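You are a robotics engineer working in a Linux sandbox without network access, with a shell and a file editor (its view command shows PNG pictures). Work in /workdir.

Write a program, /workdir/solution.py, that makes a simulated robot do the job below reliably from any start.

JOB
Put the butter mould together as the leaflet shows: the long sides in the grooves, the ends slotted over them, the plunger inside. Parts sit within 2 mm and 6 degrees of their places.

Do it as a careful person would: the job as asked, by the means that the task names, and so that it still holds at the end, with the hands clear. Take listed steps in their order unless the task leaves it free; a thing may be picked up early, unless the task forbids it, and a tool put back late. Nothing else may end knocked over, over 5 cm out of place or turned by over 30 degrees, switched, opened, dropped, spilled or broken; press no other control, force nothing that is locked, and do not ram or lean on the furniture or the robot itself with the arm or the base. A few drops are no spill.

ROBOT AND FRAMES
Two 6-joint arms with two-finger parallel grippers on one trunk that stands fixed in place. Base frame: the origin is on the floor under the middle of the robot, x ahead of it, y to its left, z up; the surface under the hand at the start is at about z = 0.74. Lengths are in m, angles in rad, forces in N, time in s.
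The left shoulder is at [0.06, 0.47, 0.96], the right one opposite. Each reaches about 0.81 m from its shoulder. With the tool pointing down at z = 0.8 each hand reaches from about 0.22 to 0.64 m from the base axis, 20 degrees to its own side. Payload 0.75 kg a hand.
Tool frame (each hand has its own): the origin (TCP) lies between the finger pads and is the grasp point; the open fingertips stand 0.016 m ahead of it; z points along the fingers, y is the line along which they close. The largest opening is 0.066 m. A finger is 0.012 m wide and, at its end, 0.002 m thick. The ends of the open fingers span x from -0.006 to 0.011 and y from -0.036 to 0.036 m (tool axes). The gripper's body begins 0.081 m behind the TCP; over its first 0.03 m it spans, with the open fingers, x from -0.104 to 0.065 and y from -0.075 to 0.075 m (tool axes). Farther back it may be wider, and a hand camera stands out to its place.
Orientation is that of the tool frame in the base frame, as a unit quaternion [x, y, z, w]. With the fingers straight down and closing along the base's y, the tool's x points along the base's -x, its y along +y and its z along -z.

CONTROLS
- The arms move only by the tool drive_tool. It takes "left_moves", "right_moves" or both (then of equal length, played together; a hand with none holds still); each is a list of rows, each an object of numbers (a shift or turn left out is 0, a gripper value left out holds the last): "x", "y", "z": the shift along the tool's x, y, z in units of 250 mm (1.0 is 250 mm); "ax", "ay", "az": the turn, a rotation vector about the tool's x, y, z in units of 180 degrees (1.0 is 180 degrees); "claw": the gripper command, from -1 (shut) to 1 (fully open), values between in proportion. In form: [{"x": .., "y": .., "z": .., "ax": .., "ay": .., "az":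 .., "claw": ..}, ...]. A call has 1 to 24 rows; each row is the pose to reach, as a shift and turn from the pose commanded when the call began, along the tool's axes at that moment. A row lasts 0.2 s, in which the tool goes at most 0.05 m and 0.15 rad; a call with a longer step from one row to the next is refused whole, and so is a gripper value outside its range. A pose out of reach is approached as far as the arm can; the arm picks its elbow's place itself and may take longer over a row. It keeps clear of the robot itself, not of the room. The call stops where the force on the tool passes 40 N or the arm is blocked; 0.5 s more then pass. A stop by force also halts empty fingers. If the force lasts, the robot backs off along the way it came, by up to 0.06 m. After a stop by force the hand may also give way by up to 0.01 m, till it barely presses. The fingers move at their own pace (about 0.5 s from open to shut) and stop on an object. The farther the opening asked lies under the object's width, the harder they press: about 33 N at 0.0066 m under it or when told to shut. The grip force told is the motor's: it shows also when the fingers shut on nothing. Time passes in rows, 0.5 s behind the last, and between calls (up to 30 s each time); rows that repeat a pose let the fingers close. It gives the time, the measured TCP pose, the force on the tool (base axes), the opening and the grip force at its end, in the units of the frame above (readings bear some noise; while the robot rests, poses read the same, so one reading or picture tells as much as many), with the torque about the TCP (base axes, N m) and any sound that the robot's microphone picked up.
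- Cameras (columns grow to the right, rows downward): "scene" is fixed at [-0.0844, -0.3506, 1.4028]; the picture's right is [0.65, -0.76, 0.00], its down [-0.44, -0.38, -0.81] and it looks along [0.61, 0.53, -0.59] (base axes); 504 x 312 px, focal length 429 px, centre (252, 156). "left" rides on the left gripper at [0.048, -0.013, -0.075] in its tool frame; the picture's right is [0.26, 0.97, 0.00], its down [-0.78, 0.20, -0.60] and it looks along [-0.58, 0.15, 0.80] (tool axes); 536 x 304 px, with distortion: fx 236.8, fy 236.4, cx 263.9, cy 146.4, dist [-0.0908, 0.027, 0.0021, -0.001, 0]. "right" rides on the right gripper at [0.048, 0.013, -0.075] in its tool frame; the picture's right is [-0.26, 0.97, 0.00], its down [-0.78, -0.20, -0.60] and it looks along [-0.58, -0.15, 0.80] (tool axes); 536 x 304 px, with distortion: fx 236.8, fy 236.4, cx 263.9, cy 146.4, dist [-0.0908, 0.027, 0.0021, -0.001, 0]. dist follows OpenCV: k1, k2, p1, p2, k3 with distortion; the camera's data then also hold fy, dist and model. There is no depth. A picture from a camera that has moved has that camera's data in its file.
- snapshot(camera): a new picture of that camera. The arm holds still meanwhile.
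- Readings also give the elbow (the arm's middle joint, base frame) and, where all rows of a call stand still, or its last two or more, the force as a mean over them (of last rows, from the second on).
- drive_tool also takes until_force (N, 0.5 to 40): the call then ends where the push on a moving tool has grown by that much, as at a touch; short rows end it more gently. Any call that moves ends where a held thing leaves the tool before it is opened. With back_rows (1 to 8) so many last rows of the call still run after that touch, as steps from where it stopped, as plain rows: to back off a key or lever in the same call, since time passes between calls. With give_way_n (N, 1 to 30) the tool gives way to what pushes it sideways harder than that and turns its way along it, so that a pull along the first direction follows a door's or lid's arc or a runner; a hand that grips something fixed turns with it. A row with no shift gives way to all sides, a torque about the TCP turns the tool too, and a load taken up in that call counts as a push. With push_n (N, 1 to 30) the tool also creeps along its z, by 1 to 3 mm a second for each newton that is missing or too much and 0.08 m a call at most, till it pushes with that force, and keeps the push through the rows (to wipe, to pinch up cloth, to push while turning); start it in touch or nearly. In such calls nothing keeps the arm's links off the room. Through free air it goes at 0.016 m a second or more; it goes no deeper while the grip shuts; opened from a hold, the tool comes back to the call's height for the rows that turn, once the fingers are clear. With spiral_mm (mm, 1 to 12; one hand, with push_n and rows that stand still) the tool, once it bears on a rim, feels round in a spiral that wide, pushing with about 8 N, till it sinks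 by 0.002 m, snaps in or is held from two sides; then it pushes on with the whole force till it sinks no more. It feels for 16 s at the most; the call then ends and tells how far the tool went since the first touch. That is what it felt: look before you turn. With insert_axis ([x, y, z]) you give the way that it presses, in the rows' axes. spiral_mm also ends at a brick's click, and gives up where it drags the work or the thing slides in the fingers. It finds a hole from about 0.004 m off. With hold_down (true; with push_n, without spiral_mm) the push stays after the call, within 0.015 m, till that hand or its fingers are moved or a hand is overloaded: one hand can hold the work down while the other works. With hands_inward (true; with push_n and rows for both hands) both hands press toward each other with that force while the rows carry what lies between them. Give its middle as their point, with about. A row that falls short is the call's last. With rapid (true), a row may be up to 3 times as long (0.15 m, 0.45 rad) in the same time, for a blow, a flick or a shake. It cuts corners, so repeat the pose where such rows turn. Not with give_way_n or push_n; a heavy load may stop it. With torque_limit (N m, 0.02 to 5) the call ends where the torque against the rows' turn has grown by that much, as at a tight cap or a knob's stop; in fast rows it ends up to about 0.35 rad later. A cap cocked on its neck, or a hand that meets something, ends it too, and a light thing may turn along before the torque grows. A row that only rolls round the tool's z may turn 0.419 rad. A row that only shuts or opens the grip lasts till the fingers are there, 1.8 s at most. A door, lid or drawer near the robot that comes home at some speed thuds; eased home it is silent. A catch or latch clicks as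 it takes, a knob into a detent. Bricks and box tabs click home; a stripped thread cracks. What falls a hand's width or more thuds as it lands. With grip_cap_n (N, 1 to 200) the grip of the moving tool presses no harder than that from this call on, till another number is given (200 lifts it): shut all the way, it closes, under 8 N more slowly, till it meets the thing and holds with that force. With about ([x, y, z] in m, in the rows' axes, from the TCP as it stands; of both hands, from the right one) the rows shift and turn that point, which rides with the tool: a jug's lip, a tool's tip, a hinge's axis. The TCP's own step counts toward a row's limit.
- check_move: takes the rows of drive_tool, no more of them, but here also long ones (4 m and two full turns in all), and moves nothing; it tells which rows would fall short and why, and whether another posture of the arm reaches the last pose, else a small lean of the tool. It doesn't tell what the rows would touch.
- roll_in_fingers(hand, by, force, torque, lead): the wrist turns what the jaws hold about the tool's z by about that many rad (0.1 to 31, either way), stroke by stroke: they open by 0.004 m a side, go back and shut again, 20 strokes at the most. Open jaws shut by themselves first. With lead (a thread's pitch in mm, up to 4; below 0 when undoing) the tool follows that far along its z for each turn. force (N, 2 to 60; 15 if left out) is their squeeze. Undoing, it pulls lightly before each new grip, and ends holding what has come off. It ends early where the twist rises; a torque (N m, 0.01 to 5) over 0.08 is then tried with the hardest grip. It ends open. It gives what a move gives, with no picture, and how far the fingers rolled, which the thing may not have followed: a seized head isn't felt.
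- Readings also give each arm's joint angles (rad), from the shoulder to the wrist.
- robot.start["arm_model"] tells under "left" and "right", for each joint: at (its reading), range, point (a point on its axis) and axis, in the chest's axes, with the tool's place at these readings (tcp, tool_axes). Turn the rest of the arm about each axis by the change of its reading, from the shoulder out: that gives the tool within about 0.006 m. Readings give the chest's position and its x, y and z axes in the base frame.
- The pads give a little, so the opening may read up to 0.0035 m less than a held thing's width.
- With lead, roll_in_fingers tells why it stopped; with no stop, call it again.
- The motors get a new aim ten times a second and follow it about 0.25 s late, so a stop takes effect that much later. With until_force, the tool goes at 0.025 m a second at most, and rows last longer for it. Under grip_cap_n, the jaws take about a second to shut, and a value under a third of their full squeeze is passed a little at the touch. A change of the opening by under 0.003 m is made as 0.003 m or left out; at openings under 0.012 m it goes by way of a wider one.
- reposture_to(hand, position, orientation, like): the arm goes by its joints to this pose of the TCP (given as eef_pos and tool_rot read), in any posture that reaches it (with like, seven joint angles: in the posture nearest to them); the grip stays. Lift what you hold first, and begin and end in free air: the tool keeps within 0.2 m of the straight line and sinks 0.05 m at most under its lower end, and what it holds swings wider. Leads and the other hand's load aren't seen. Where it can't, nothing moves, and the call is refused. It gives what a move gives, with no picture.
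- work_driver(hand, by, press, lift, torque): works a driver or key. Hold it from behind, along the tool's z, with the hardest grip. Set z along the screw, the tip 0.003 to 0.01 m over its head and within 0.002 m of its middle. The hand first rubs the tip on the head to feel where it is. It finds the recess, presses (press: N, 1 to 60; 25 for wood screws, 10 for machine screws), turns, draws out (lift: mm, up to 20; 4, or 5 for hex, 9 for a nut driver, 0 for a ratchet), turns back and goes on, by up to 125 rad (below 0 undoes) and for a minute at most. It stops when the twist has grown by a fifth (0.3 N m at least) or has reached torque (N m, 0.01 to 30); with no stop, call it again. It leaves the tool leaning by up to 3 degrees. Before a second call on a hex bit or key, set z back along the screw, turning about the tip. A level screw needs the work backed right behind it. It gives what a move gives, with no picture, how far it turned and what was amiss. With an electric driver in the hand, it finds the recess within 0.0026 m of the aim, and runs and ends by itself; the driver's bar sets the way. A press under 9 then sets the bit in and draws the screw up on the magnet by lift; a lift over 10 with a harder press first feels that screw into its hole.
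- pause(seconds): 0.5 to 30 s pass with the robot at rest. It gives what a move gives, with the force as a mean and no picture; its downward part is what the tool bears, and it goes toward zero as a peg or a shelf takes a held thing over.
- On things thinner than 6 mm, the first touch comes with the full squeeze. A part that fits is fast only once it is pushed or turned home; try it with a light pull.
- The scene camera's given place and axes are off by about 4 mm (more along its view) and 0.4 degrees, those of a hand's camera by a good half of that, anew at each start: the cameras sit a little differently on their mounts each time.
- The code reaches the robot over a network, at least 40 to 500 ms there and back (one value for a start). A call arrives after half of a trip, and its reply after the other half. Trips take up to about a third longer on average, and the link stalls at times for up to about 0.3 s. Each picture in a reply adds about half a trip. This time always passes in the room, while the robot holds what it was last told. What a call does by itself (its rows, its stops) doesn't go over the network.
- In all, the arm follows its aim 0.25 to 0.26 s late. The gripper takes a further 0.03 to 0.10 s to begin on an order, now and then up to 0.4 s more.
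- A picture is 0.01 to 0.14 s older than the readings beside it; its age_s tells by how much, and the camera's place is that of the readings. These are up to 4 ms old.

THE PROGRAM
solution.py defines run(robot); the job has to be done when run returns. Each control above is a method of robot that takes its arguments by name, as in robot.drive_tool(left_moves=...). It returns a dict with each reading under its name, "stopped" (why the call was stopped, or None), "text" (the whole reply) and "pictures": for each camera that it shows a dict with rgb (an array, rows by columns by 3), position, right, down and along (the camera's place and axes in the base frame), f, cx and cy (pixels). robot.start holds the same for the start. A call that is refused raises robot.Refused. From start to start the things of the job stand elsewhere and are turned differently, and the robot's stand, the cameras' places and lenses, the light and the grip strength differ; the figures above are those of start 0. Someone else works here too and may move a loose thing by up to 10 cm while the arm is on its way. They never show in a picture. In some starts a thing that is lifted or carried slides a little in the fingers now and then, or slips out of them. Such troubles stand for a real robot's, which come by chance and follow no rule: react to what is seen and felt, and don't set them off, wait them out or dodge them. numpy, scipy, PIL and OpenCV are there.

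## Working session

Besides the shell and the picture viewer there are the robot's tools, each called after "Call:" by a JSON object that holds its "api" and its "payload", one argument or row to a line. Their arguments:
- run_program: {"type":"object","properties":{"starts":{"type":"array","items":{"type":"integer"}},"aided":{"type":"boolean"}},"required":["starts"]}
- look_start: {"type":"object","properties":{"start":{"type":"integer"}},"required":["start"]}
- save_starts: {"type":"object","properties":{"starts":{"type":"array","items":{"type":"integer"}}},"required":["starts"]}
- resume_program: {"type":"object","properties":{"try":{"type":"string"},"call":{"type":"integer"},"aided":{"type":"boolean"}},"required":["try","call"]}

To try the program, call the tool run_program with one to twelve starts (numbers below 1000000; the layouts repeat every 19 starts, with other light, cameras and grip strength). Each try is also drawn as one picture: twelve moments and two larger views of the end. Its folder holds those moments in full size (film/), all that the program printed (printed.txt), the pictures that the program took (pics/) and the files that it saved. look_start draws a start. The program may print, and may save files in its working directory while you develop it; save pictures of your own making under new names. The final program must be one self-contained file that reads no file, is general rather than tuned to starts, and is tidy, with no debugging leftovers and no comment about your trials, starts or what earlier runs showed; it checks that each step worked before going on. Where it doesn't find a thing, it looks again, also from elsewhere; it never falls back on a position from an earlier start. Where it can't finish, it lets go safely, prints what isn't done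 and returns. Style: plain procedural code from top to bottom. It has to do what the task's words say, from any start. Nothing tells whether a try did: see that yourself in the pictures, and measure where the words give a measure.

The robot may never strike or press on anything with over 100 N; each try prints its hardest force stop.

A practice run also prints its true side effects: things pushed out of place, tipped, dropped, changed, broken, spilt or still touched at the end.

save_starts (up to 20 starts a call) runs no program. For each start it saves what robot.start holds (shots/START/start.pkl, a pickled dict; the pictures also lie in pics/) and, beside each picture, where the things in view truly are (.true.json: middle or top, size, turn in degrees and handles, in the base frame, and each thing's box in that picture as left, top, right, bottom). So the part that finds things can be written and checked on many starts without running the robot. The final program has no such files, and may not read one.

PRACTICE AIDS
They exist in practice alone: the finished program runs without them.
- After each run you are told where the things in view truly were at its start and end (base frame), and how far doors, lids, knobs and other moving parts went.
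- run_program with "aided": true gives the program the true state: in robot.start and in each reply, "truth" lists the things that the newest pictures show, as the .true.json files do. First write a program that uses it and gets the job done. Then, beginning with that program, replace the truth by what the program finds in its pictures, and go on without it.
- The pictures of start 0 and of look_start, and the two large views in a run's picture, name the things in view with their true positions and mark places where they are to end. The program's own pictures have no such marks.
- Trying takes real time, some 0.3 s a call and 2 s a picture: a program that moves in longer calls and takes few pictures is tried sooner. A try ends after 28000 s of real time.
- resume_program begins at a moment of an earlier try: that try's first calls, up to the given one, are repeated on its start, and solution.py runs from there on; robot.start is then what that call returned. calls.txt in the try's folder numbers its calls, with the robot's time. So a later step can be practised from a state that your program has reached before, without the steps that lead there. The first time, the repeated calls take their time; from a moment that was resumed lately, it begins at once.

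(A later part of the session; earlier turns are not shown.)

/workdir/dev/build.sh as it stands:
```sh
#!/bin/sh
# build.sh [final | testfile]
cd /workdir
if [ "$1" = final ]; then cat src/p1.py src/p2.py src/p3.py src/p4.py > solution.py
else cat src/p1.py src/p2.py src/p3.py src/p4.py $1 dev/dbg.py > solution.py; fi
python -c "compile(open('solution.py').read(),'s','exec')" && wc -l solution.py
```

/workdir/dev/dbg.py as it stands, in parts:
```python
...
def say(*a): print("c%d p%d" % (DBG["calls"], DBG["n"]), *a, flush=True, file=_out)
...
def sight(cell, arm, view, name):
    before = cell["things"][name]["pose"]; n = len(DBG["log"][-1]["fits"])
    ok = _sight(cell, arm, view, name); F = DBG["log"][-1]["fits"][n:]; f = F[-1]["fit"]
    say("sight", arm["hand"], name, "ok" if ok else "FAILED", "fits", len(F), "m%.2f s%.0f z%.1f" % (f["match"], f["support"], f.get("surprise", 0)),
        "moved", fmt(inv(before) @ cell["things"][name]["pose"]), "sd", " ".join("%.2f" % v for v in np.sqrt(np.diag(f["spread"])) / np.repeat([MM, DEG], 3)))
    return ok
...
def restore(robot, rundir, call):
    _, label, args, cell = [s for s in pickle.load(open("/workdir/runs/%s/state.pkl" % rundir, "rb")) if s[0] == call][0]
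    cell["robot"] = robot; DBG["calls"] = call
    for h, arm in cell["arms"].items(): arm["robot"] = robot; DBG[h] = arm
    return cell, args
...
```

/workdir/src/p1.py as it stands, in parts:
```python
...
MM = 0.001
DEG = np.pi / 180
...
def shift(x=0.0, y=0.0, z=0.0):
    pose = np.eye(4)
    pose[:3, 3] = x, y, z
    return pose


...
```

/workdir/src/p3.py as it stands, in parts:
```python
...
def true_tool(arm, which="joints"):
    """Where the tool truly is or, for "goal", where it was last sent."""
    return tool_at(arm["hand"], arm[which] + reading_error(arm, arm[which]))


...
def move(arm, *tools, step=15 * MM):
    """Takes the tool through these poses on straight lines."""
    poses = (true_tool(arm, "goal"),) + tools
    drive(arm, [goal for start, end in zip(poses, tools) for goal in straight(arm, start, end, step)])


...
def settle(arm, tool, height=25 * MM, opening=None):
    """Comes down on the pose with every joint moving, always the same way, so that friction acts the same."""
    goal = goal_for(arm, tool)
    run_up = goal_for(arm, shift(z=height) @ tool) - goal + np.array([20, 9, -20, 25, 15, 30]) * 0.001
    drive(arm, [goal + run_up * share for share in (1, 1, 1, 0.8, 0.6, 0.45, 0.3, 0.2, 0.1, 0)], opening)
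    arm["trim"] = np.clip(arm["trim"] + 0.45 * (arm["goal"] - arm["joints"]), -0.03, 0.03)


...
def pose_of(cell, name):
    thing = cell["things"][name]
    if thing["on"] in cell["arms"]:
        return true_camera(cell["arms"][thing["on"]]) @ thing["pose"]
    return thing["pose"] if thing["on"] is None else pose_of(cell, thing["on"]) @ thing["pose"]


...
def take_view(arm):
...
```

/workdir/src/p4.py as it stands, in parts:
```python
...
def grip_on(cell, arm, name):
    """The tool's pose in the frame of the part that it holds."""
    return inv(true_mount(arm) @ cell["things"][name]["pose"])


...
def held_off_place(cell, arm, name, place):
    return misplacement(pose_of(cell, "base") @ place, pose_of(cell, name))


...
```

Call:
{"api": "run_program", "payload": {
  "starts": [9],
  "aided": true
}}

```text
start 9: the program ran to its end; ended at 529 s after 269 calls; force stops 0; side effects: none; picture: runs/017_start9/film.png
truly, at the start (base frame, m): butter mould base middle [0.489, 0.155, 0.751], turned 54.0 degrees; long mould side middle [0.425, 0.592, 0.778], turned 20.0 degrees; short mould end middle [0.537, -0.049, 0.774], turned -24.0 degrees; long mould side middle [0.444, 0.539, 0.778], turned 20.0 degrees; short mould end middle [0.515, -0.101, 0.774], turned -24.0 degrees; butter mould plunger middle [0.519, 0.343, 0.783], turned 169.0 degrees; draining block middle [0.526, -0.075, 0.75], turned -114.0 degrees; new flame crown middle [0.5, -0.33, 0.747], turned -90.0 degrees; leaflet middle [0.752, 0.222, 0.873], turned -92.0 degrees; draining block middle [0.434, 0.565, 0.75], turned -70.0 degrees
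truly, at the end (base frame, m): butter mould base middle [0.485, 0.157, 0.751], turned 54.0 degrees; long mould side middle [0.458, 0.176, 0.785], turned -126.0 degrees; short mould end middle [0.453, 0.112, 0.789], turned 144.0 degrees; long mould side middle [0.512, 0.137, 0.785], turned -126.0 degrees; short mould end middle [0.517, 0.201, 0.788], turned 144.0 degrees; butter mould plunger middle [0.485, 0.155, 0.805], turned -126.0 degrees; knurled brass nut middle [0.46, -0.45, 0.746], turned -90.0 degrees; draining block middle [0.434, 0.565, 0.75], turned -70.0 degrees; burnt flame crown middle [0.46, -0.54, 0.747], turned -90.0 degrees; new flame crown middle [0.5, -0.33, 0.747], turned -90.0 degrees; pan support middle [0.6, -0.46, 0.759], turned -90.0 degrees; enamel burner cap middle [0.64, -0.32, 0.744], turned -90.0 degrees
cpu 13 s, pictures 73
```

```bash
cd /workdir; grep -E "CHECK|HOVER|DOWN|SEAT|INSPECT|STOP|FAIL|^c[0-9]+ p[0-9]+ (long|end|plunger) " runs/017_start9/dbg.txt | cut -c1-150
```

```text
c7 p2 CHECKPOINT fetch long 1
c16 p6 CHECKPOINT fit_in long 1
c23 p9 HOVER [-2.43  3.16  9.79  0.42  0.44 -0.28]
c25 p10 HOVER [-0.03  0.25  9.44  0.48 -0.25 -0.  ]
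c25 p10 CHECKPOINT lower_in long 1
c26 p10 DOWN 5.4 [ 1.49 -0.36  5.42  0.35 -0.41 -0.05]
c27 p10 DOWN 1.4 [ 1.67 -0.45  1.67  0.24 -0.36  0.11]
c28 p10 DOWN -2.6 [ 1.48 -0.2   0.67  0.49 -0.36 -0.05]
c29 p10 DOWN -6.6 [ 1.42  0.24  0.59  0.59 -0.41  0.11]
c31 p11 SEAT long 1 0 [-0.27 -0.51  0.62 -0.4  -0.02  0.05]
c36 p12 INSPECT long 1 True [-0.06 -0.37 -0.62 -0.53 -0.14 -0.14]
c36 p12 CHECKPOINT fetch long 2
c45 p16 CHECKPOINT fit_in long 2
c52 p19 HOVER [ 0.77 -0.4   7.82 -0.25 -0.07  0.06]
c54 p20 HOVER [-1.34  1.76 10.26  0.17 -0.17  0.11]
c55 p20 HOVER [ 1.15 -0.82  8.81  0.01  0.06  0.14]
c56 p20 HOVER [-0.8  -1.05  7.54 -0.25  0.05  0.14]
c57 p20 HOVER [ 0.47  1.   10.03 -0.   -0.21  0.14]
c58 p20 HOVER [-1.5   0.01 10.68  0.05 -0.11 -0.11]
c59 p20 HOVER [ 0.63 -0.37 10.67 -0.05  0.21 -0.01]
c59 p20 CHECKPOINT lower_in long 2
c60 p20 DOWN 6.7 [ 0.7   0.74  8.15  0.21  0.21 -0.12]
c61 p20 DOWN 2.7 [ 0.67  0.95  8.05  0.21  0.21 -0.11]
c63 p21 SEAT long 2 0 [ 0.21 -4.27  8.43 -0.13 -0.12 -0.1 ]
c70 p24 HOVER [-1.47  0.04  7.12  0.1   0.08  0.22]
c72 p25 HOVER [-1.23  2.04 11.1   0.44  0.52 -0.17]
c73 p25 HOVER [ 0.96  0.63 10.55  0.15 -0.25  0.01]
c74 p25 HOVER [ 0.9  -0.71  9.01  0.21 -0.14  0.11]
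c75 p25 HOVER [-0.27  0.12  8.75 -0.06  0.36 -0.14]
c75 p25 CHECKPOINT lower_in long 2
c76 p25 DOWN 4.8 [ 1.59 -0.83  3.69 -0.25 -0.3   0.27]
c77 p25 DOWN 0.8 [ 1.44 -0.25  1.44 -0.2  -0.2   0.17]
c78 p25 DOWN -3.2 [ 1.37  0.01  1.15 -0.1  -0.25  0.16]
c80 p26 SEAT long 2 1 [-0.36 -0.8   1.45  0.08  0.07  0.17]
c85 p27 INSPECT long 2 True [-0.62  0.02  1.   -0.42 -0.02  0.49]
c85 p27 CHECKPOINT fetch end 2
c115 p36 CHECKPOINT fit_in end 2
c117 p37 part end 2 FAILED m0.53 s41 moved [0.2 0.1 0.2 | -0.07 0.25 -0.22] sd 0.49 0.19 0.62 0.23 0.77 0.19
c121 p39 HOVER [-1.06 -0.32 52.85  0.19  0.25 -0.38]
c123 p40 HOVER [-0.76  1.19 55.24  0.5   0.47  0.15]
c124 p40 HOVER [-0.35  0.7  56.16 -0.15  0.   -0.32]
c125 p40 HOVER [-0.11 -0.56 56.56 -0.08  0.15 -0.09]
c125 p40 CHECKPOINT lower_in end 2
c126 p40 DOWN 52.6 [-0.07 -0.52 51.76 -0.11  0.26 -0.09]
c127 p40 DOWN 48.6 [ 0.3  -0.35 47.57 -0.09  0.15 -0.08]
c128 p40 DOWN 44.6 [ 0.36 -0.26 43.78 -0.1   0.15 -0.08]
c129 p40 DOWN 40.6 [ 0.25 -0.41 39.99 -0.15  0.25  0.07]
c130 p40 DOWN 36.6 [ 1.19 -0.61 33.61 -0.16 -0.11  0.08]
c131 p40 DOWN 32.6 [ 0.32 -0.64 31.11 -0.18  0.25  0.08]
c132 p40 DOWN 28.6 [ 0.13 -0.72 27.51 -0.19  0.25  0.09]
c133 p40 DOWN 24.6 [-0.11 -0.7  24.22 -0.2   0.24  0.09]
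c134 p40 DOWN 20.6 [-0.15 -1.02 20.13 -0.31  0.2   0.09]
c135 p40 DOWN 16.6 [ 0.86 -1.13 15.65 -0.36 -0.05  0.09]
c136 p40 DOWN 12.6 [-0.65 -1.15 11.84 -0.33  0.2   0.1 ]
c137 p40 DOWN 8.6 [ 0.05 -1.02  8.16 -0.09  0.17  0.33]
c138 p40 DOWN 4.6 [ 0.24 -0.75  4.37  0.04  0.1   0.48]
c139 p40 DOWN 0.6 [ 0.07 -0.66  1.77  0.04  0.09  0.48]
c140 p40 DOWN -3.4 [-0.45 -0.8   0.77  0.04  0.09  0.48]
c142 p41 SEAT end 2 0 [-0.38 -0.17  1.14  0.01  0.02  0.77]
c147 p42 INSPECT end 2 True [-0.63 -0.2  -0.06  0.15  0.56  0.6 ]
c147 p42 CHECKPOINT fetch end 1
c191 p56 CHECKPOINT fit_in end 1
c197 p59 HOVER [ 1.04 -0.11 53.36  0.04 -0.29 -0.21]
c199 p60 HOVER [ 0.77  0.16 55.03 -0.15 -0.   -0.3 ]
c200 p60 HOVER [-0.63  1.14 54.06  0.32  0.06  0.1 ]
c201 p60 HOVER [ 0.23 -1.09 54.16  0.04  0.2  -0.26]
c202 p60 HOVER [ 0.47 -0.19 55.67 -0.15  0.01  0.24]
c202 p60 CHECKPOINT lower_in end 1
c203 p60 DOWN 51.7 [-0.08  1.75 51.76  0.31  0.06  0.47]
c204 p60 DOWN 47.7 [-0.36  1.66 47.76  0.27  0.17  0.47]
c205 p60 DOWN 43.7 [-0.59  1.48 44.26  0.27  0.17  0.47]
c206 p60 DOWN 39.7 [-0.61  1.18 39.87  0.27  0.17  0.47]
c207 p60 DOWN 35.7 [-0.72  1.53 36.27  0.41  0.1   0.48]
c208 p60 DOWN 31.7 [-0.26  1.38 32.38  0.26  0.18  0.48]
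c209 p60 DOWN 27.7 [ 0.03  1.66 28.69  0.3   0.07  0.48]
c210 p60 DOWN 23.7 [ 0.04  1.17 24.39  0.25  0.18  0.49]
c211 p60 DOWN 19.7 [ 0.34  0.34 20.    0.22 -0.07  0.38]
c212 p60 DOWN 15.7 [ 0.21  0.36 16.81  0.22 -0.07  0.38]
c213 p60 DOWN 11.7 [-0.09  0.61 13.01  0.22 -0.07  0.38]
c214 p60 DOWN 7.7 [-0.54  0.39  8.92  0.21 -0.07  0.38]
c215 p60 DOWN 3.7 [-0.42  0.57  3.92  0.21 -0.06  0.28]
c216 p60 DOWN -0.3 [-0.85  0.49  0.83  0.21 -0.06  0.28]
c217 p60 DOWN -4.3 [-1.29  0.44  0.62  0.17  0.05  0.28]
c219 p61 SEAT end 1 0 [-1.1   0.95  0.88  0.26 -0.25  0.12]
c224 p62 INSPECT end 1 True [-1.4   1.47  0.07  0.38 -0.37 -0.  ]
c224 p62 CHECKPOINT fetch plunger
c235 p67 CHECKPOINT fit_in plunger
c241 p70 HOVER [-0.17  1.03 53.75  0.27  0.47 -0.1 ]
c243 p71 HOVER [ 0.48 -1.8  56.43 -0.3   0.07  0.02]
c244 p71 HOVER [ 1.23  0.21 54.58  0.1  -0.07  0.07]
c245 p71 HOVER [ 0.55 -0.04 55.78  0.03 -0.22 -0.19]
c245 p71 CHECKPOINT lower_in plunger
c246 p71 DOWN 51.8 [-1.25  0.66 51.16  0.03  0.14  0.07]
c247 p71 DOWN 47.8 [-1.62  0.94 47.52 -0.1   0.21  0.07]
c248 p71 DOWN 43.8 [-1.3   1.22 42.61  0.05  0.14  0.07]
c249 p71 DOWN 39.8 [-1.43  0.47 37.91  0.16  0.17  0.18]
c250 p71 DOWN 35.8 [-1.4  -0.77 35.78 -0.09  0.21  0.07]
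c251 p71 DOWN 31.8 [-1.24 -0.11 31.37  0.06  0.13  0.07]
c252 p71 DOWN 27.8 [-1.44 -0.97 29.15 -0.08  0.2   0.18]
c253 p71 DOWN 23.8 [-1.34 -0.34 23.53 -0.08  0.2   0.19]
c254 p71 DOWN 19.8 [-1.35  0.57 18.82  0.07  0.13  0.19]
c255 p71 DOWN 15.8 [-1.24  0.81 14.81  0.08  0.13  0.19]
c256 p71 DOWN 11.8 [-1.34  0.17 11.39 -0.06  0.2   0.19]
c257 p71 DOWN 7.8 [-1.32 -0.16  7.58 -0.06  0.2   0.19]
c258 p71 DOWN 3.8 [-1.57  0.61  3.09  0.2   0.16  0.08]
c259 p71 DOWN -0.2 [-1.51 -0.39  2.48  0.09  0.13  0.08]
c260 p71 DOWN -4.2 [-1.55 -1.57  2.36 -0.16  0.16  0.08]
c262 p72 part plunger FAILED m1.00 s8 moved [0.0 -0.0 0.0 | 0.04 -0.00 -0.04] sd 0.47 1.00 0.92 0.97 0.69 0.64
c262 p72 SEAT plunger 0 [-2.29 -0.14  2.26  0.18  0.08  0.21]
c267 p73 part plunger FAILED m0.90 s12 moved [-0.1 -0.6 0.9 | -0.03 0.34 -0.12] sd 0.48 1.08 1.51 1.98 1.59 1.20
c267 p73 INSPECT plunger False [-2.36 -0.7   0.91 -0.03  0.34 -0.12]
c267 p73 plunger [-2.4 -0.7 22.0 | -0.00 0.00 -0.00]
c267 p73 long 1 [-0.1 33.1 15.0 | -0.00 -0.00 0.00]
c267 p73 long 2 [-0.6 -33.5 15.0 | -0.00 -0.00 0.00]
c267 p73 end 1 [-56.5 -1.4 22.0 | 0.00 -0.00 90.00]
c267 p73 end 2 [55.2 -0.6 22.0 | 0.00 -0.00 90.00]
```

View /workdir/runs/017_start9/film.png

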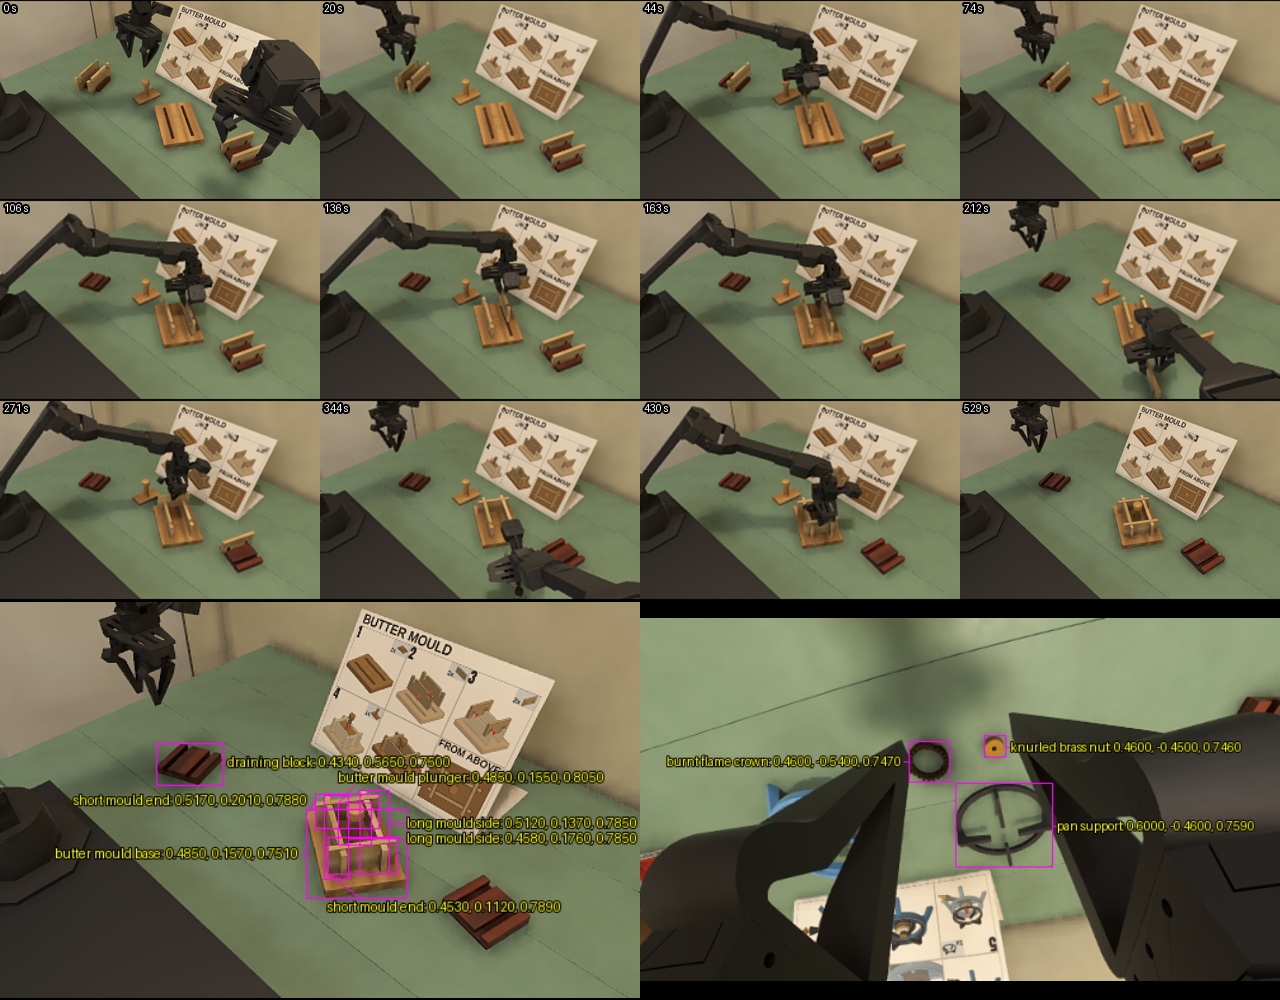

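```bash
cd /workdir
head -3 runs/016_start3/dbg.txt | cut -c1-200; cat runs/016_start1/dbg.txt | cut -c1-200; python dev/ov.py runs/016_start3 2 1.3 1 1r; cat shots/3/pics/*scene.true.json | head -c 900; ls shots/3/pics
```

```text
c5 p1 ['end rack']
c7 p2 sight left base ok fits 1 m0.98 s370 z1.7 moved [-0.2 -3.5 0.0 | 0.00 -0.00 -0.59] sd 0.15 0.15 0.27 0.19 0.27 0.12
c9 p3 sight left long rack ok fits 1 m0.97 s252 z1.5 moved [-3.3 1.8 0.0 | 0.00 -0.00 -0.23] sd 0.23 0.20 0.33 0.18 0.20 0.09
c5 p1 []
c7 p2 sight left base ok fits 1 m1.00 s370 z1.4 moved [-1.2 -1.9 -0.0 | 0.00 -0.00 1.60] sd 0.12 0.15 0.30 0.32 0.20 0.08
c9 p3 sight left base ok fits 3 m0.98 s342 z0.8 moved [-12.7 17.6 0.0 | -0.00 -0.00 -0.05] sd 0.12 0.10 0.15 0.13 0.16 0.10
c11 p4 sight left base ok fits 3 m0.86 s281 z0.8 moved [-15.8 47.9 0.0 | -0.00 0.00 0.37] sd 0.20 0.18 0.24 0.13 0.18 0.14
c13 p5 sight left base ok fits 2 m0.98 s344 z7.8 moved [4.4 -2.3 -0.0 | 0.00 -0.00 -1.47] sd 0.23 0.10 0.16 0.14 0.14 0.08
c15 p6 sight left base ok fits 4 m0.95 s298 z1.1 moved [-17.1 -1.4 0.0 | -0.00 0.00 -0.12] sd 0.18 0.07 0.09 0.09 0.08 0.06
c17 p7 sight left base ok fits 1 m0.97 s361 z1.5 moved [-1.5 1.1 -0.0 | -0.00 0.00 -0.35] sd 0.08 0.10 0.16 0.12 0.10 0.07
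c19 p8 sight left base ok fits 1 m0.94 s302 z1.2 moved [1.0 -0.5 0.0 | -0.00 0.00 0.11] sd 0.05 0.06 0.08 0.09 0.06 0.05
c21 p9 sight left base ok fits 1 m0.94 s297 z0.4 moved [-0.0 -0.1 -0.0 | 0.00 -0.00 0.01] sd 0.05 0.06 0.08 0.07 0.05 0.05
c21 p9 left offsets [-1.16  0.04 -0.01  1.1   0.34  3.79] mount [ 1.98 -0.    0.78  0.06  0.01  0.06]
c21 p9 right offsets [0. 0. 0. 0. 0. 0.] mount [-0.75  1.5   0.    0.    0.    0.  ]
{"time_s": 0.0, "things": [{"name": "butter mould base", "centre": [0.459, 0.114, 0.751], "size": [0.19, 0.135, 0.022], "yaw": 48.0, "tilt": 0, "foot_top_z": [0.74, 0.762], "box": [242, 138, 308, 177]}, {"name": "long mould side", "centre": [0.496, 0.619, 0.778], "size": [0.15, 0.01, 0.06], "yaw": 18.0, "tilt": 0, "foot_top_z": [0.748, 0.808], "box": [138, 250, 205, 277]}, {"name": "short mould end", "centre": [0.655, -0.172, 0.774], "size": [0.112, 0.01, 0.053], "yaw": -39.0, "tilt": 0, "foot_top_z": [0.748, 0.801], "box": [253, 90, 266, 113]}, {"name": "long mould side", "centre": [0.514, 0.566, 0.778], "size": [0.15, 0.01, 0.06], "yaw": 18.0, "tilt": 0, "foot_top_z": [0.748, 0.808], "box": [148, 231, 211, 256]}, {"name": "short mould end", "centre": [0.62, -0.216, 0.774], "size": [0.112, 0.01, 0.053], "yaw": -39.0, "tilt": 0, "foot_top_z": [0.748, 0.801], "box": [264, 87, 279, 110]}, 000_left.json
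000_left.png
000_left.true.json
000_right.json
000_right.png
000_right.true.json
000_scene.json
000_scene.png
000_scene.true.json
```

View /workdir/dev/z1.png

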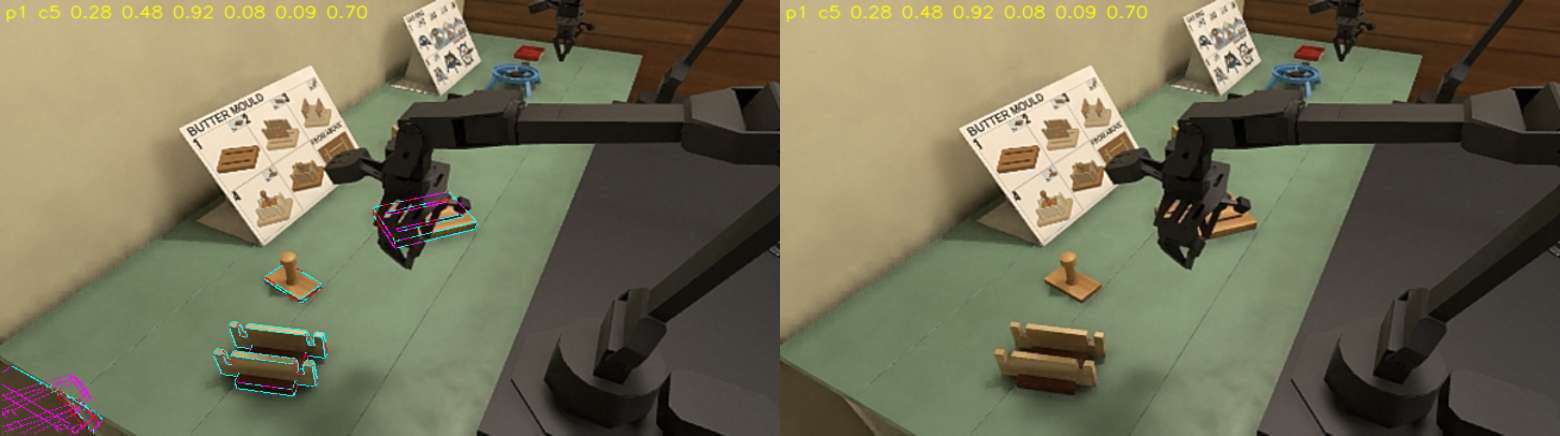

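```bash
cd /workdir; python - <<'EOF'
import json,pickle,numpy as np
np.set_printoptions(precision=2,suppress=True,linewidth=200)
for s in range(19):
    p=pickle.load(open(f'shots/{s}/start.pkl','rb'));c=p['pictures']['scene']
    T=json.load(open(f'shots/{s}/pics/000_scene.true.json'))['things']
    d={}
    for t in T:
        n=t['name']
        if n in('butter mould base','butter mould plunger'): d[n.split()[-1]]=t['centre'][:2]+[t['yaw']]
        if n=='draining block': d['L' if t['centre'][1]>.2 else 'E']=t['centre'][:2]+[t['yaw']]
    print(s,np.array(c['position']),np.array(c['along']),round(c['f']),{k:d.get(k) for k in('base','plunger','L','E')})
EOF
```

```text
0 [-0.08 -0.35  1.4 ] [ 0.61  0.53 -0.59] 429 {'base': [0.474, 0.153, -119.0], 'plunger': [0.509, 0.345, 11.0], 'L': [0.446, 0.573, -108.0], 'E': [0.519, -0.151, -72.0]}
1 [ 0.24 -0.38  1.65] [ 0.27  0.5  -0.82] 324 {'base': [0.553, 0.09, 127.0], 'plunger': [0.637, 0.357, 32.0], 'L': [0.511, 0.531, -88.0], 'E': [0.587, -0.23, -120.0]}
2 [0.01 0.85 1.37] [ 0.52 -0.62 -0.58] 373 {'base': [0.522, 0.15, 148.0], 'plunger': [0.568, 0.37, -179.0], 'L': None, 'E': [0.45, -0.161, -81.0]}
3 [0.15 0.91 1.43] [ 0.35 -0.7  -0.62] 319 {'base': [0.459, 0.114, 48.0], 'plunger': [0.595, 0.422, -9.0], 'L': None, 'E': [0.638, -0.194, -129.0]}
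4 [ 0.24 -0.57  1.93] [ 0.22  0.55 -0.8 ] 429 {'base': [0.506, 0.12, -179.0], 'plunger': [0.609, 0.353, -101.0], 'L': [0.561, 0.534, -103.0], 'E': [0.6, -0.166, -103.0]}
5 [0.06 0.59 1.7 ] [ 0.39 -0.39 -0.83] 289 {'base': [0.536, 0.156, -108.0], 'plunger': [0.535, 0.386, 3.0], 'L': [0.571, 0.513, -61.0], 'E': [0.597, -0.249, -103.0]}
6 [ 0.32 -0.37  1.51] [ 0.18  0.62 -0.77] 429 {'base': [0.525, 0.199, -125.0], 'plunger': [0.483, 0.459, 157.0], 'L': [0.437, 0.647, -117.0], 'E': [0.456, -0.013, -97.0]}
7 [0.25 0.76 1.52] [ 0.29 -0.64 -0.72] 336 {'base': [0.492, 0.083, -16.0], 'plunger': [0.511, 0.23, -9.0], 'L': None, 'E': [0.558, -0.159, -97.0]}
8 [ 0.02 -0.88  1.57] [ 0.38  0.63 -0.68] 347 {'base': [0.484, 0.12, -153.0], 'plunger': [0.458, 0.489, 179.0], 'L': None, 'E': None}
9 [-0.03 -0.27  1.44] [ 0.54  0.53 -0.65] 429 {'base': [0.489, 0.155, 54.0], 'plunger': [0.519, 0.343, 169.0], 'L': [0.434, 0.565, -70.0], 'E': [0.526, -0.075, -114.0]}
10 [-0.38 -0.72  2.07] [ 0.51  0.52 -0.69] 429 {'base': [0.496, 0.063, -146.0], 'plunger': [0.535, 0.374, -118.0], 'L': [0.516, 0.525, -113.0], 'E': [0.58, -0.215, -63.0]}
11 [0.04 0.82 1.85] [ 0.38 -0.5  -0.78] 429 {'base': [0.52, 0.123, -150.0], 'plunger': [0.549, 0.365, 3.0], 'L': [0.542, 0.514, -75.0], 'E': [0.62, -0.096, -114.0]}
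12 [0.19 0.74 1.65] [ 0.32 -0.43 -0.85] 302 {'base': [0.52, 0.154, 99.0], 'plunger': [0.515, 0.467, -138.0], 'L': None, 'E': [0.481, -0.066, -83.0]}
13 [ 0.25 -0.29  1.64] [ 0.22  0.44 -0.87] 324 {'base': [0.511, 0.136, 108.0], 'plunger': [0.521, 0.329, -73.0], 'L': None, 'E': [0.431, -0.118, -70.0]}
14 [0.07 0.75 1.38] [ 0.57 -0.58 -0.58] 429 {'base': [0.543, 0.162, 131.0], 'plunger': [0.626, 0.355, 26.0], 'L': None, 'E': [0.582, -0.179, -100.0]}
15 [ 0.32 -0.65  1.43] [ 0.25  0.74 -0.62] 340 {'base': [0.423, 0.073, -113.0], 'plunger': [0.58, 0.298, 8.0], 'L': None, 'E': [0.641, -0.278, -117.0]}
16 [-0.19 -0.82  2.15] [ 0.4   0.51 -0.76] 429 {'base': [0.547, 0.162, 36.0], 'plunger': [0.6, 0.394, -37.0], 'L': [0.52, 0.547, -115.0], 'E': [0.532, -0.276, -75.0]}
17 [0.09 0.75 1.67] [ 0.4  -0.52 -0.76] 328 {'base': [0.526, 0.188, 21.0], 'plunger': [0.608, 0.454, 87.0], 'L': None, 'E': None}
18 [ 0.23 -0.35  1.65] [ 0.31  0.48 -0.82] 429 {'base': [0.556, 0.113, 124.0], 'plunger': [0.54, 0.359, 143.0], 'L': [0.552, 0.546, -121.0], 'E': [0.545, -0.179, -118.0]}
```

```bash
cd /workdir; cat > dev/e6.py <<'EOF'

def run(robot):
    cell, (name, mouth) = restore(robot, "017_start9", 25)
    arm = cell["arms"]["left"]
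    def tool_over(h): return pose_of(cell, "base") @ mouth @ shift(z=h) @ grip_on(cell, arm, name)
    def seen():
        sight(cell, arm, take_view(arm), "base"); return held_off_place(cell, arm, name, mouth) / np.repeat([MM, DEG], 3)
    for k in range(24):
        mode = k % 3
        trim = arm["trim"].copy()
        settle(arm, tool_over(22 * MM))
        q0 = arm["joints"]; r0 = held_off_place(cell, arm, name, mouth) / np.repeat([MM, DEG], 3); a = seen(); new = arm["trim"].copy()
        if mode >= 1: arm["trim"] = trim
        if mode == 2: arm["side"] = arm["side"] * [0, 1, 1, 0, 1, 0]
        move(arm, shift(z=-4 * MM) @ true_tool(arm, "goal"), step=2.1 * MM)
        q1 = arm["joints"]; b = seen()
        say("EXP", mode, "read", r0[:3], "seen", a[:3], "jump", (b - a)[:3], "dq", (q1 - q0) * 1000, "res", (arm["goal"] - q1) * 1000)
        arm["trim"] = new
EOF
dev/build.sh dev/e6.py
```

```text
1257 solution.py
```

Call:
{"api": "resume_program", "payload": {
  "try": "017_start9",
  "call": 25,
  "aided": true
}}

```text
start 9: the program ran to its end; ended at 193 s after 96 calls; force stops 0; side effects: bm side0 is still touched; picture: runs/018_start9/film.png
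truly, at the start (base frame, m): butter mould base middle [0.489, 0.155, 0.751], turned 54.0 degrees; long mould side middle [0.425, 0.592, 0.778], turned 20.0 degrees; short mould end middle [0.537, -0.049, 0.774], turned -24.0 degrees; long mould side middle [0.444, 0.539, 0.778], turned 20.0 degrees; short mould end middle [0.515, -0.101, 0.774], turned -24.0 degrees; butter mould plunger middle [0.519, 0.343, 0.783], turned 169.0 degrees; draining block middle [0.526, -0.075, 0.75], turned -114.0 degrees; new flame crown middle [0.5, -0.33, 0.747], turned -90.0 degrees; leaflet middle [0.752, 0.222, 0.873], turned -92.0 degrees; draining block middle [0.434, 0.565, 0.75], turned -70.0 degrees
truly, at the end (base frame, m): butter mould base middle [0.489, 0.155, 0.751], turned 54.0 degrees; long mould side middle [0.464, 0.174, 0.803], turned -126.0 degrees; short mould end middle [0.537, -0.049, 0.774], turned -24.0 degrees; long mould side middle [0.444, 0.539, 0.778], turned 20.0 degrees; short mould end middle [0.515, -0.101, 0.774], turned -24.0 degrees; butter mould plunger middle [0.519, 0.343, 0.783], turned 169.0 degrees; leaflet middle [0.752, 0.222, 0.873], turned -92.0 degrees; draining block middle [0.526, -0.075, 0.75], turned -114.0 degrees; knurled brass nut middle [0.46, -0.45, 0.746], turned -90.0 degrees; burnt flame crown middle [0.46, -0.54, 0.747], turned -90.0 degrees; new flame crown middle [0.5, -0.33, 0.747], turned -90.0 degrees; pan support middle [0.6, -0.46, 0.759], turned -90.0 degrees; draining block middle [0.434, 0.565, 0.75], turned -70.0 degrees; enamel burner cap middle [0.64, -0.32, 0.744], turned -90.0 degrees
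cpu 5 s, pictures 48
```

```bash
cd /workdir; grep EXP runs/018_start9/dbg.txt | cut -d' ' -f4- | sort -s -k1,1 | cut -c1-190
```

```text
0 read [-0.72  0.11 20.86] seen [-2.32  0.56 20.89] jump [ 0.17 -0.92 -2.95] dq [  0.85   0.84   8.75  -2.98 -10.42   2.13] res [-0.43  1.23 -1.83 -1.04 -1.2   2.06]
0 read [-0.57  0.26 21.54] seen [-1.9  -0.19 20.86] jump [ 1.48  0.18 -2.93] dq [ -2.54   2.48   7.91  -0.06 -10.41  -5.17] res [ 0.98  2.2  -3.67  1.04  1.75  1.27]
0 read [ 0.51 -1.49 21.56] seen [-0.51 -0.88 20.83] jump [ 0.22 -0.94 -4.62] dq [-1.18  9.98  0.35  1.08 -4.1  -1.61] res [ 1.28  0.63 -7.11  0.72  0.48  2.79]
0 read [ 0.08  0.37 21.78] seen [-0.51  0.85 21.08] jump [ 2.59  0.17 -3.7 ] dq [ -0.23   3.84   8.71 -11.92 -15.94   0.36] res [ 2.41  0.15 -1.97  7.51  4.4   1.52]
0 read [ 0.28  0.09 21.6 ] seen [-0.9   0.74 20.94] jump [ 0.33  0.2  -3.62] dq [-0.71  6.63  0.92 -0.   -7.56 -0.71] res [ 3.01 -2.55  4.93 -3.77 -4.12  6.36]
0 read [-1.76 -0.04 21.21] seen [-2.95  0.57 20.77] jump [ 2.19 -1.83 -4.15] dq [ 0.07  7.21  1.46 -9.65  0.45  1.41] res [-1.95 -1.1  -0.83  6.18 -6.16  2.04]
0 read [ 1.61  0.42 22.59] seen [ 0.71  0.45 21.73] jump [ 0.16 -0.18 -3.8 ] dq [  0.73   2.95  10.71  -3.01 -14.49   1.12] res [ 1.09  1.26 -1.87  6.03 -0.39 -1.01]
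0 read [-1.32  0.79 21.82] seen [-2.5   0.88 21.01] jump [ 1.94 -0.38 -2.77] dq [-3.47  4.22  5.07 -0.96 -6.6  -3.05] res [ 1.1   2.54 -3.6   0.54  2.43  4.19]
1 read [-0.01 -0.06 22.5 ] seen [-1.34  0.44 22.31] jump [ 0.32 -0.43 -4.3 ] dq [ -0.83   4.93   6.31  -0.03 -11.25  -0.77] res [ 0.75  1.36 -1.51  0.13 -0.65 -3.46]
1 read [-0.28 -0.59 21.97] seen [-1.36 -0.39 21.45] jump [ 0.2   0.57 -3.92] dq [-0.22  7.14  2.56 -0.03 -9.69 -0.16] res [-1.5  -4.62  7.21  2.49 -9.38  1.14]
1 read [ 0.77  0.18 21.9 ] seen [-0.45  0.32 20.74] jump [ 0.22  0.67 -3.18] dq [-0.71  7.41  1.35 -0.   -8.77 -0.72] res [ 3.94  0.87 -2.23 -3.76  4.77  2.8 ]
1 read [ 0.08  0.12 21.66] seen [-1.48 -0.17 20.62] jump [ 0.24  0.53 -2.12] dq [-0.5   3.78  3.67 -0.02 -7.45 -0.47] res [ 0.35  4.41 -5.54  0.72  4.63 -0.11]
1 read [-0.11  0.02 23.31] seen [-1.33  0.51 23.28] jump [ 0.34  0.43 -4.72] dq [ -0.27   8.     2.04  -0.   -10.05  -0.27] res [ 1.46 -3.05  8.43 -3.1  -9.13  0.59]
1 read [ 1.07 -0.93 21.28] seen [-0.12 -0.53 20.98] jump [ 0.12  0.36 -2.82] dq [-0.66  4.82  0.99 -0.04 -5.82 -0.58] res [-1.13 -0.2   1.87  8.47 -5.93 -3.12]
1 read [-0.58 -0.4  22.26] seen [-2.19  0.22 21.81] jump [ 0.26 -0.86 -3.  ] dq [ 0.21  2.74  5.97 -0.   -8.7   0.23] res [-0.83  4.97 -4.6  -1.25 -0.37 -3.14]
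1 read [ 0.09 -1.63 20.  ] seen [-1.01 -0.97 19.72] jump [ 0.61  0.46 -3.25] dq [ -1.6    3.86   3.9    0.95 -10.44  -2.05] res [  4.75   3.66 -10.13  -7.65   7.64  11.23]
2 read [ 0.33 -0.03 22.88] seen [-1.1   0.42 22.6 ] jump [ 0.14 -0.21 -4.11] dq [ -0.     5.05   5.74  -0.02 -10.79   0.04] res [ 0.84  4.77 -6.07 -0.38  3.75  1.95]
2 read [-0.54  0.59 23.21] seen [-1.63  0.89 22.69] jump [ 0.23 -0.14 -4.73] dq [ -0.78   4.27   9.36   0.89 -16.33  -1.09] res [-1.1   2.39 -2.76  0.97  3.65  0.28]
2 read [-0.64  0.65 22.34] seen [-1.96  1.09 22.14] jump [ 0.13  0.02 -4.76] dq [ -0.28   6.     6.51  -0.01 -12.51  -0.25] res [-0.37 -1.94  1.95 -1.25 -0.43 -2.37]
2 read [ 0.3   0.04 21.52] seen [-0.33  0.44 21.17] jump [-1.5  -1.38 -4.38] dq [-0.63  7.95  1.85  7.02 -1.89 -1.76] res [-2.19 -4.32  3.84  0.5  -9.56 -0.35]
2 read [ 0.11  0.73 22.18] seen [-1.35  0.79 20.93] jump [ 0.13  0.01 -3.32] dq [  0.11   4.45   7.57  -0.04 -12.03  -1.58] res [-1.12  1.27 -3.05  2.81  4.16 -4.76]
2 read [ 0.47  0.86 21.84] seen [-1.08  0.85 20.71] jump [ 0.07  0.2  -4.07] dq [ -0.48   7.33   4.82   1.   -10.37  -1.84] res [ 1.85 -0.18 -3.94 -1.83  7.    7.  ]
2 read [ 0.27 -1.37 22.51] seen [-1.07 -1.   21.76] jump [-0.97  0.72 -3.93] dq [ -0.89   4.36   7.69   6.71 -17.55  -3.66] res [-0.59  3.34 -5.75 -2.5   3.65 -1.99]
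2 read [ 0.12  0.44 22.77] seen [-0.91  0.99 22.53] jump [ 0.19 -0.72 -4.04] dq [ -0.62   4.27   7.52  -0.01 -11.79  -0.62] res [ 2.09  2.32 -2.1  -2.72  0.88 -2.06]
```

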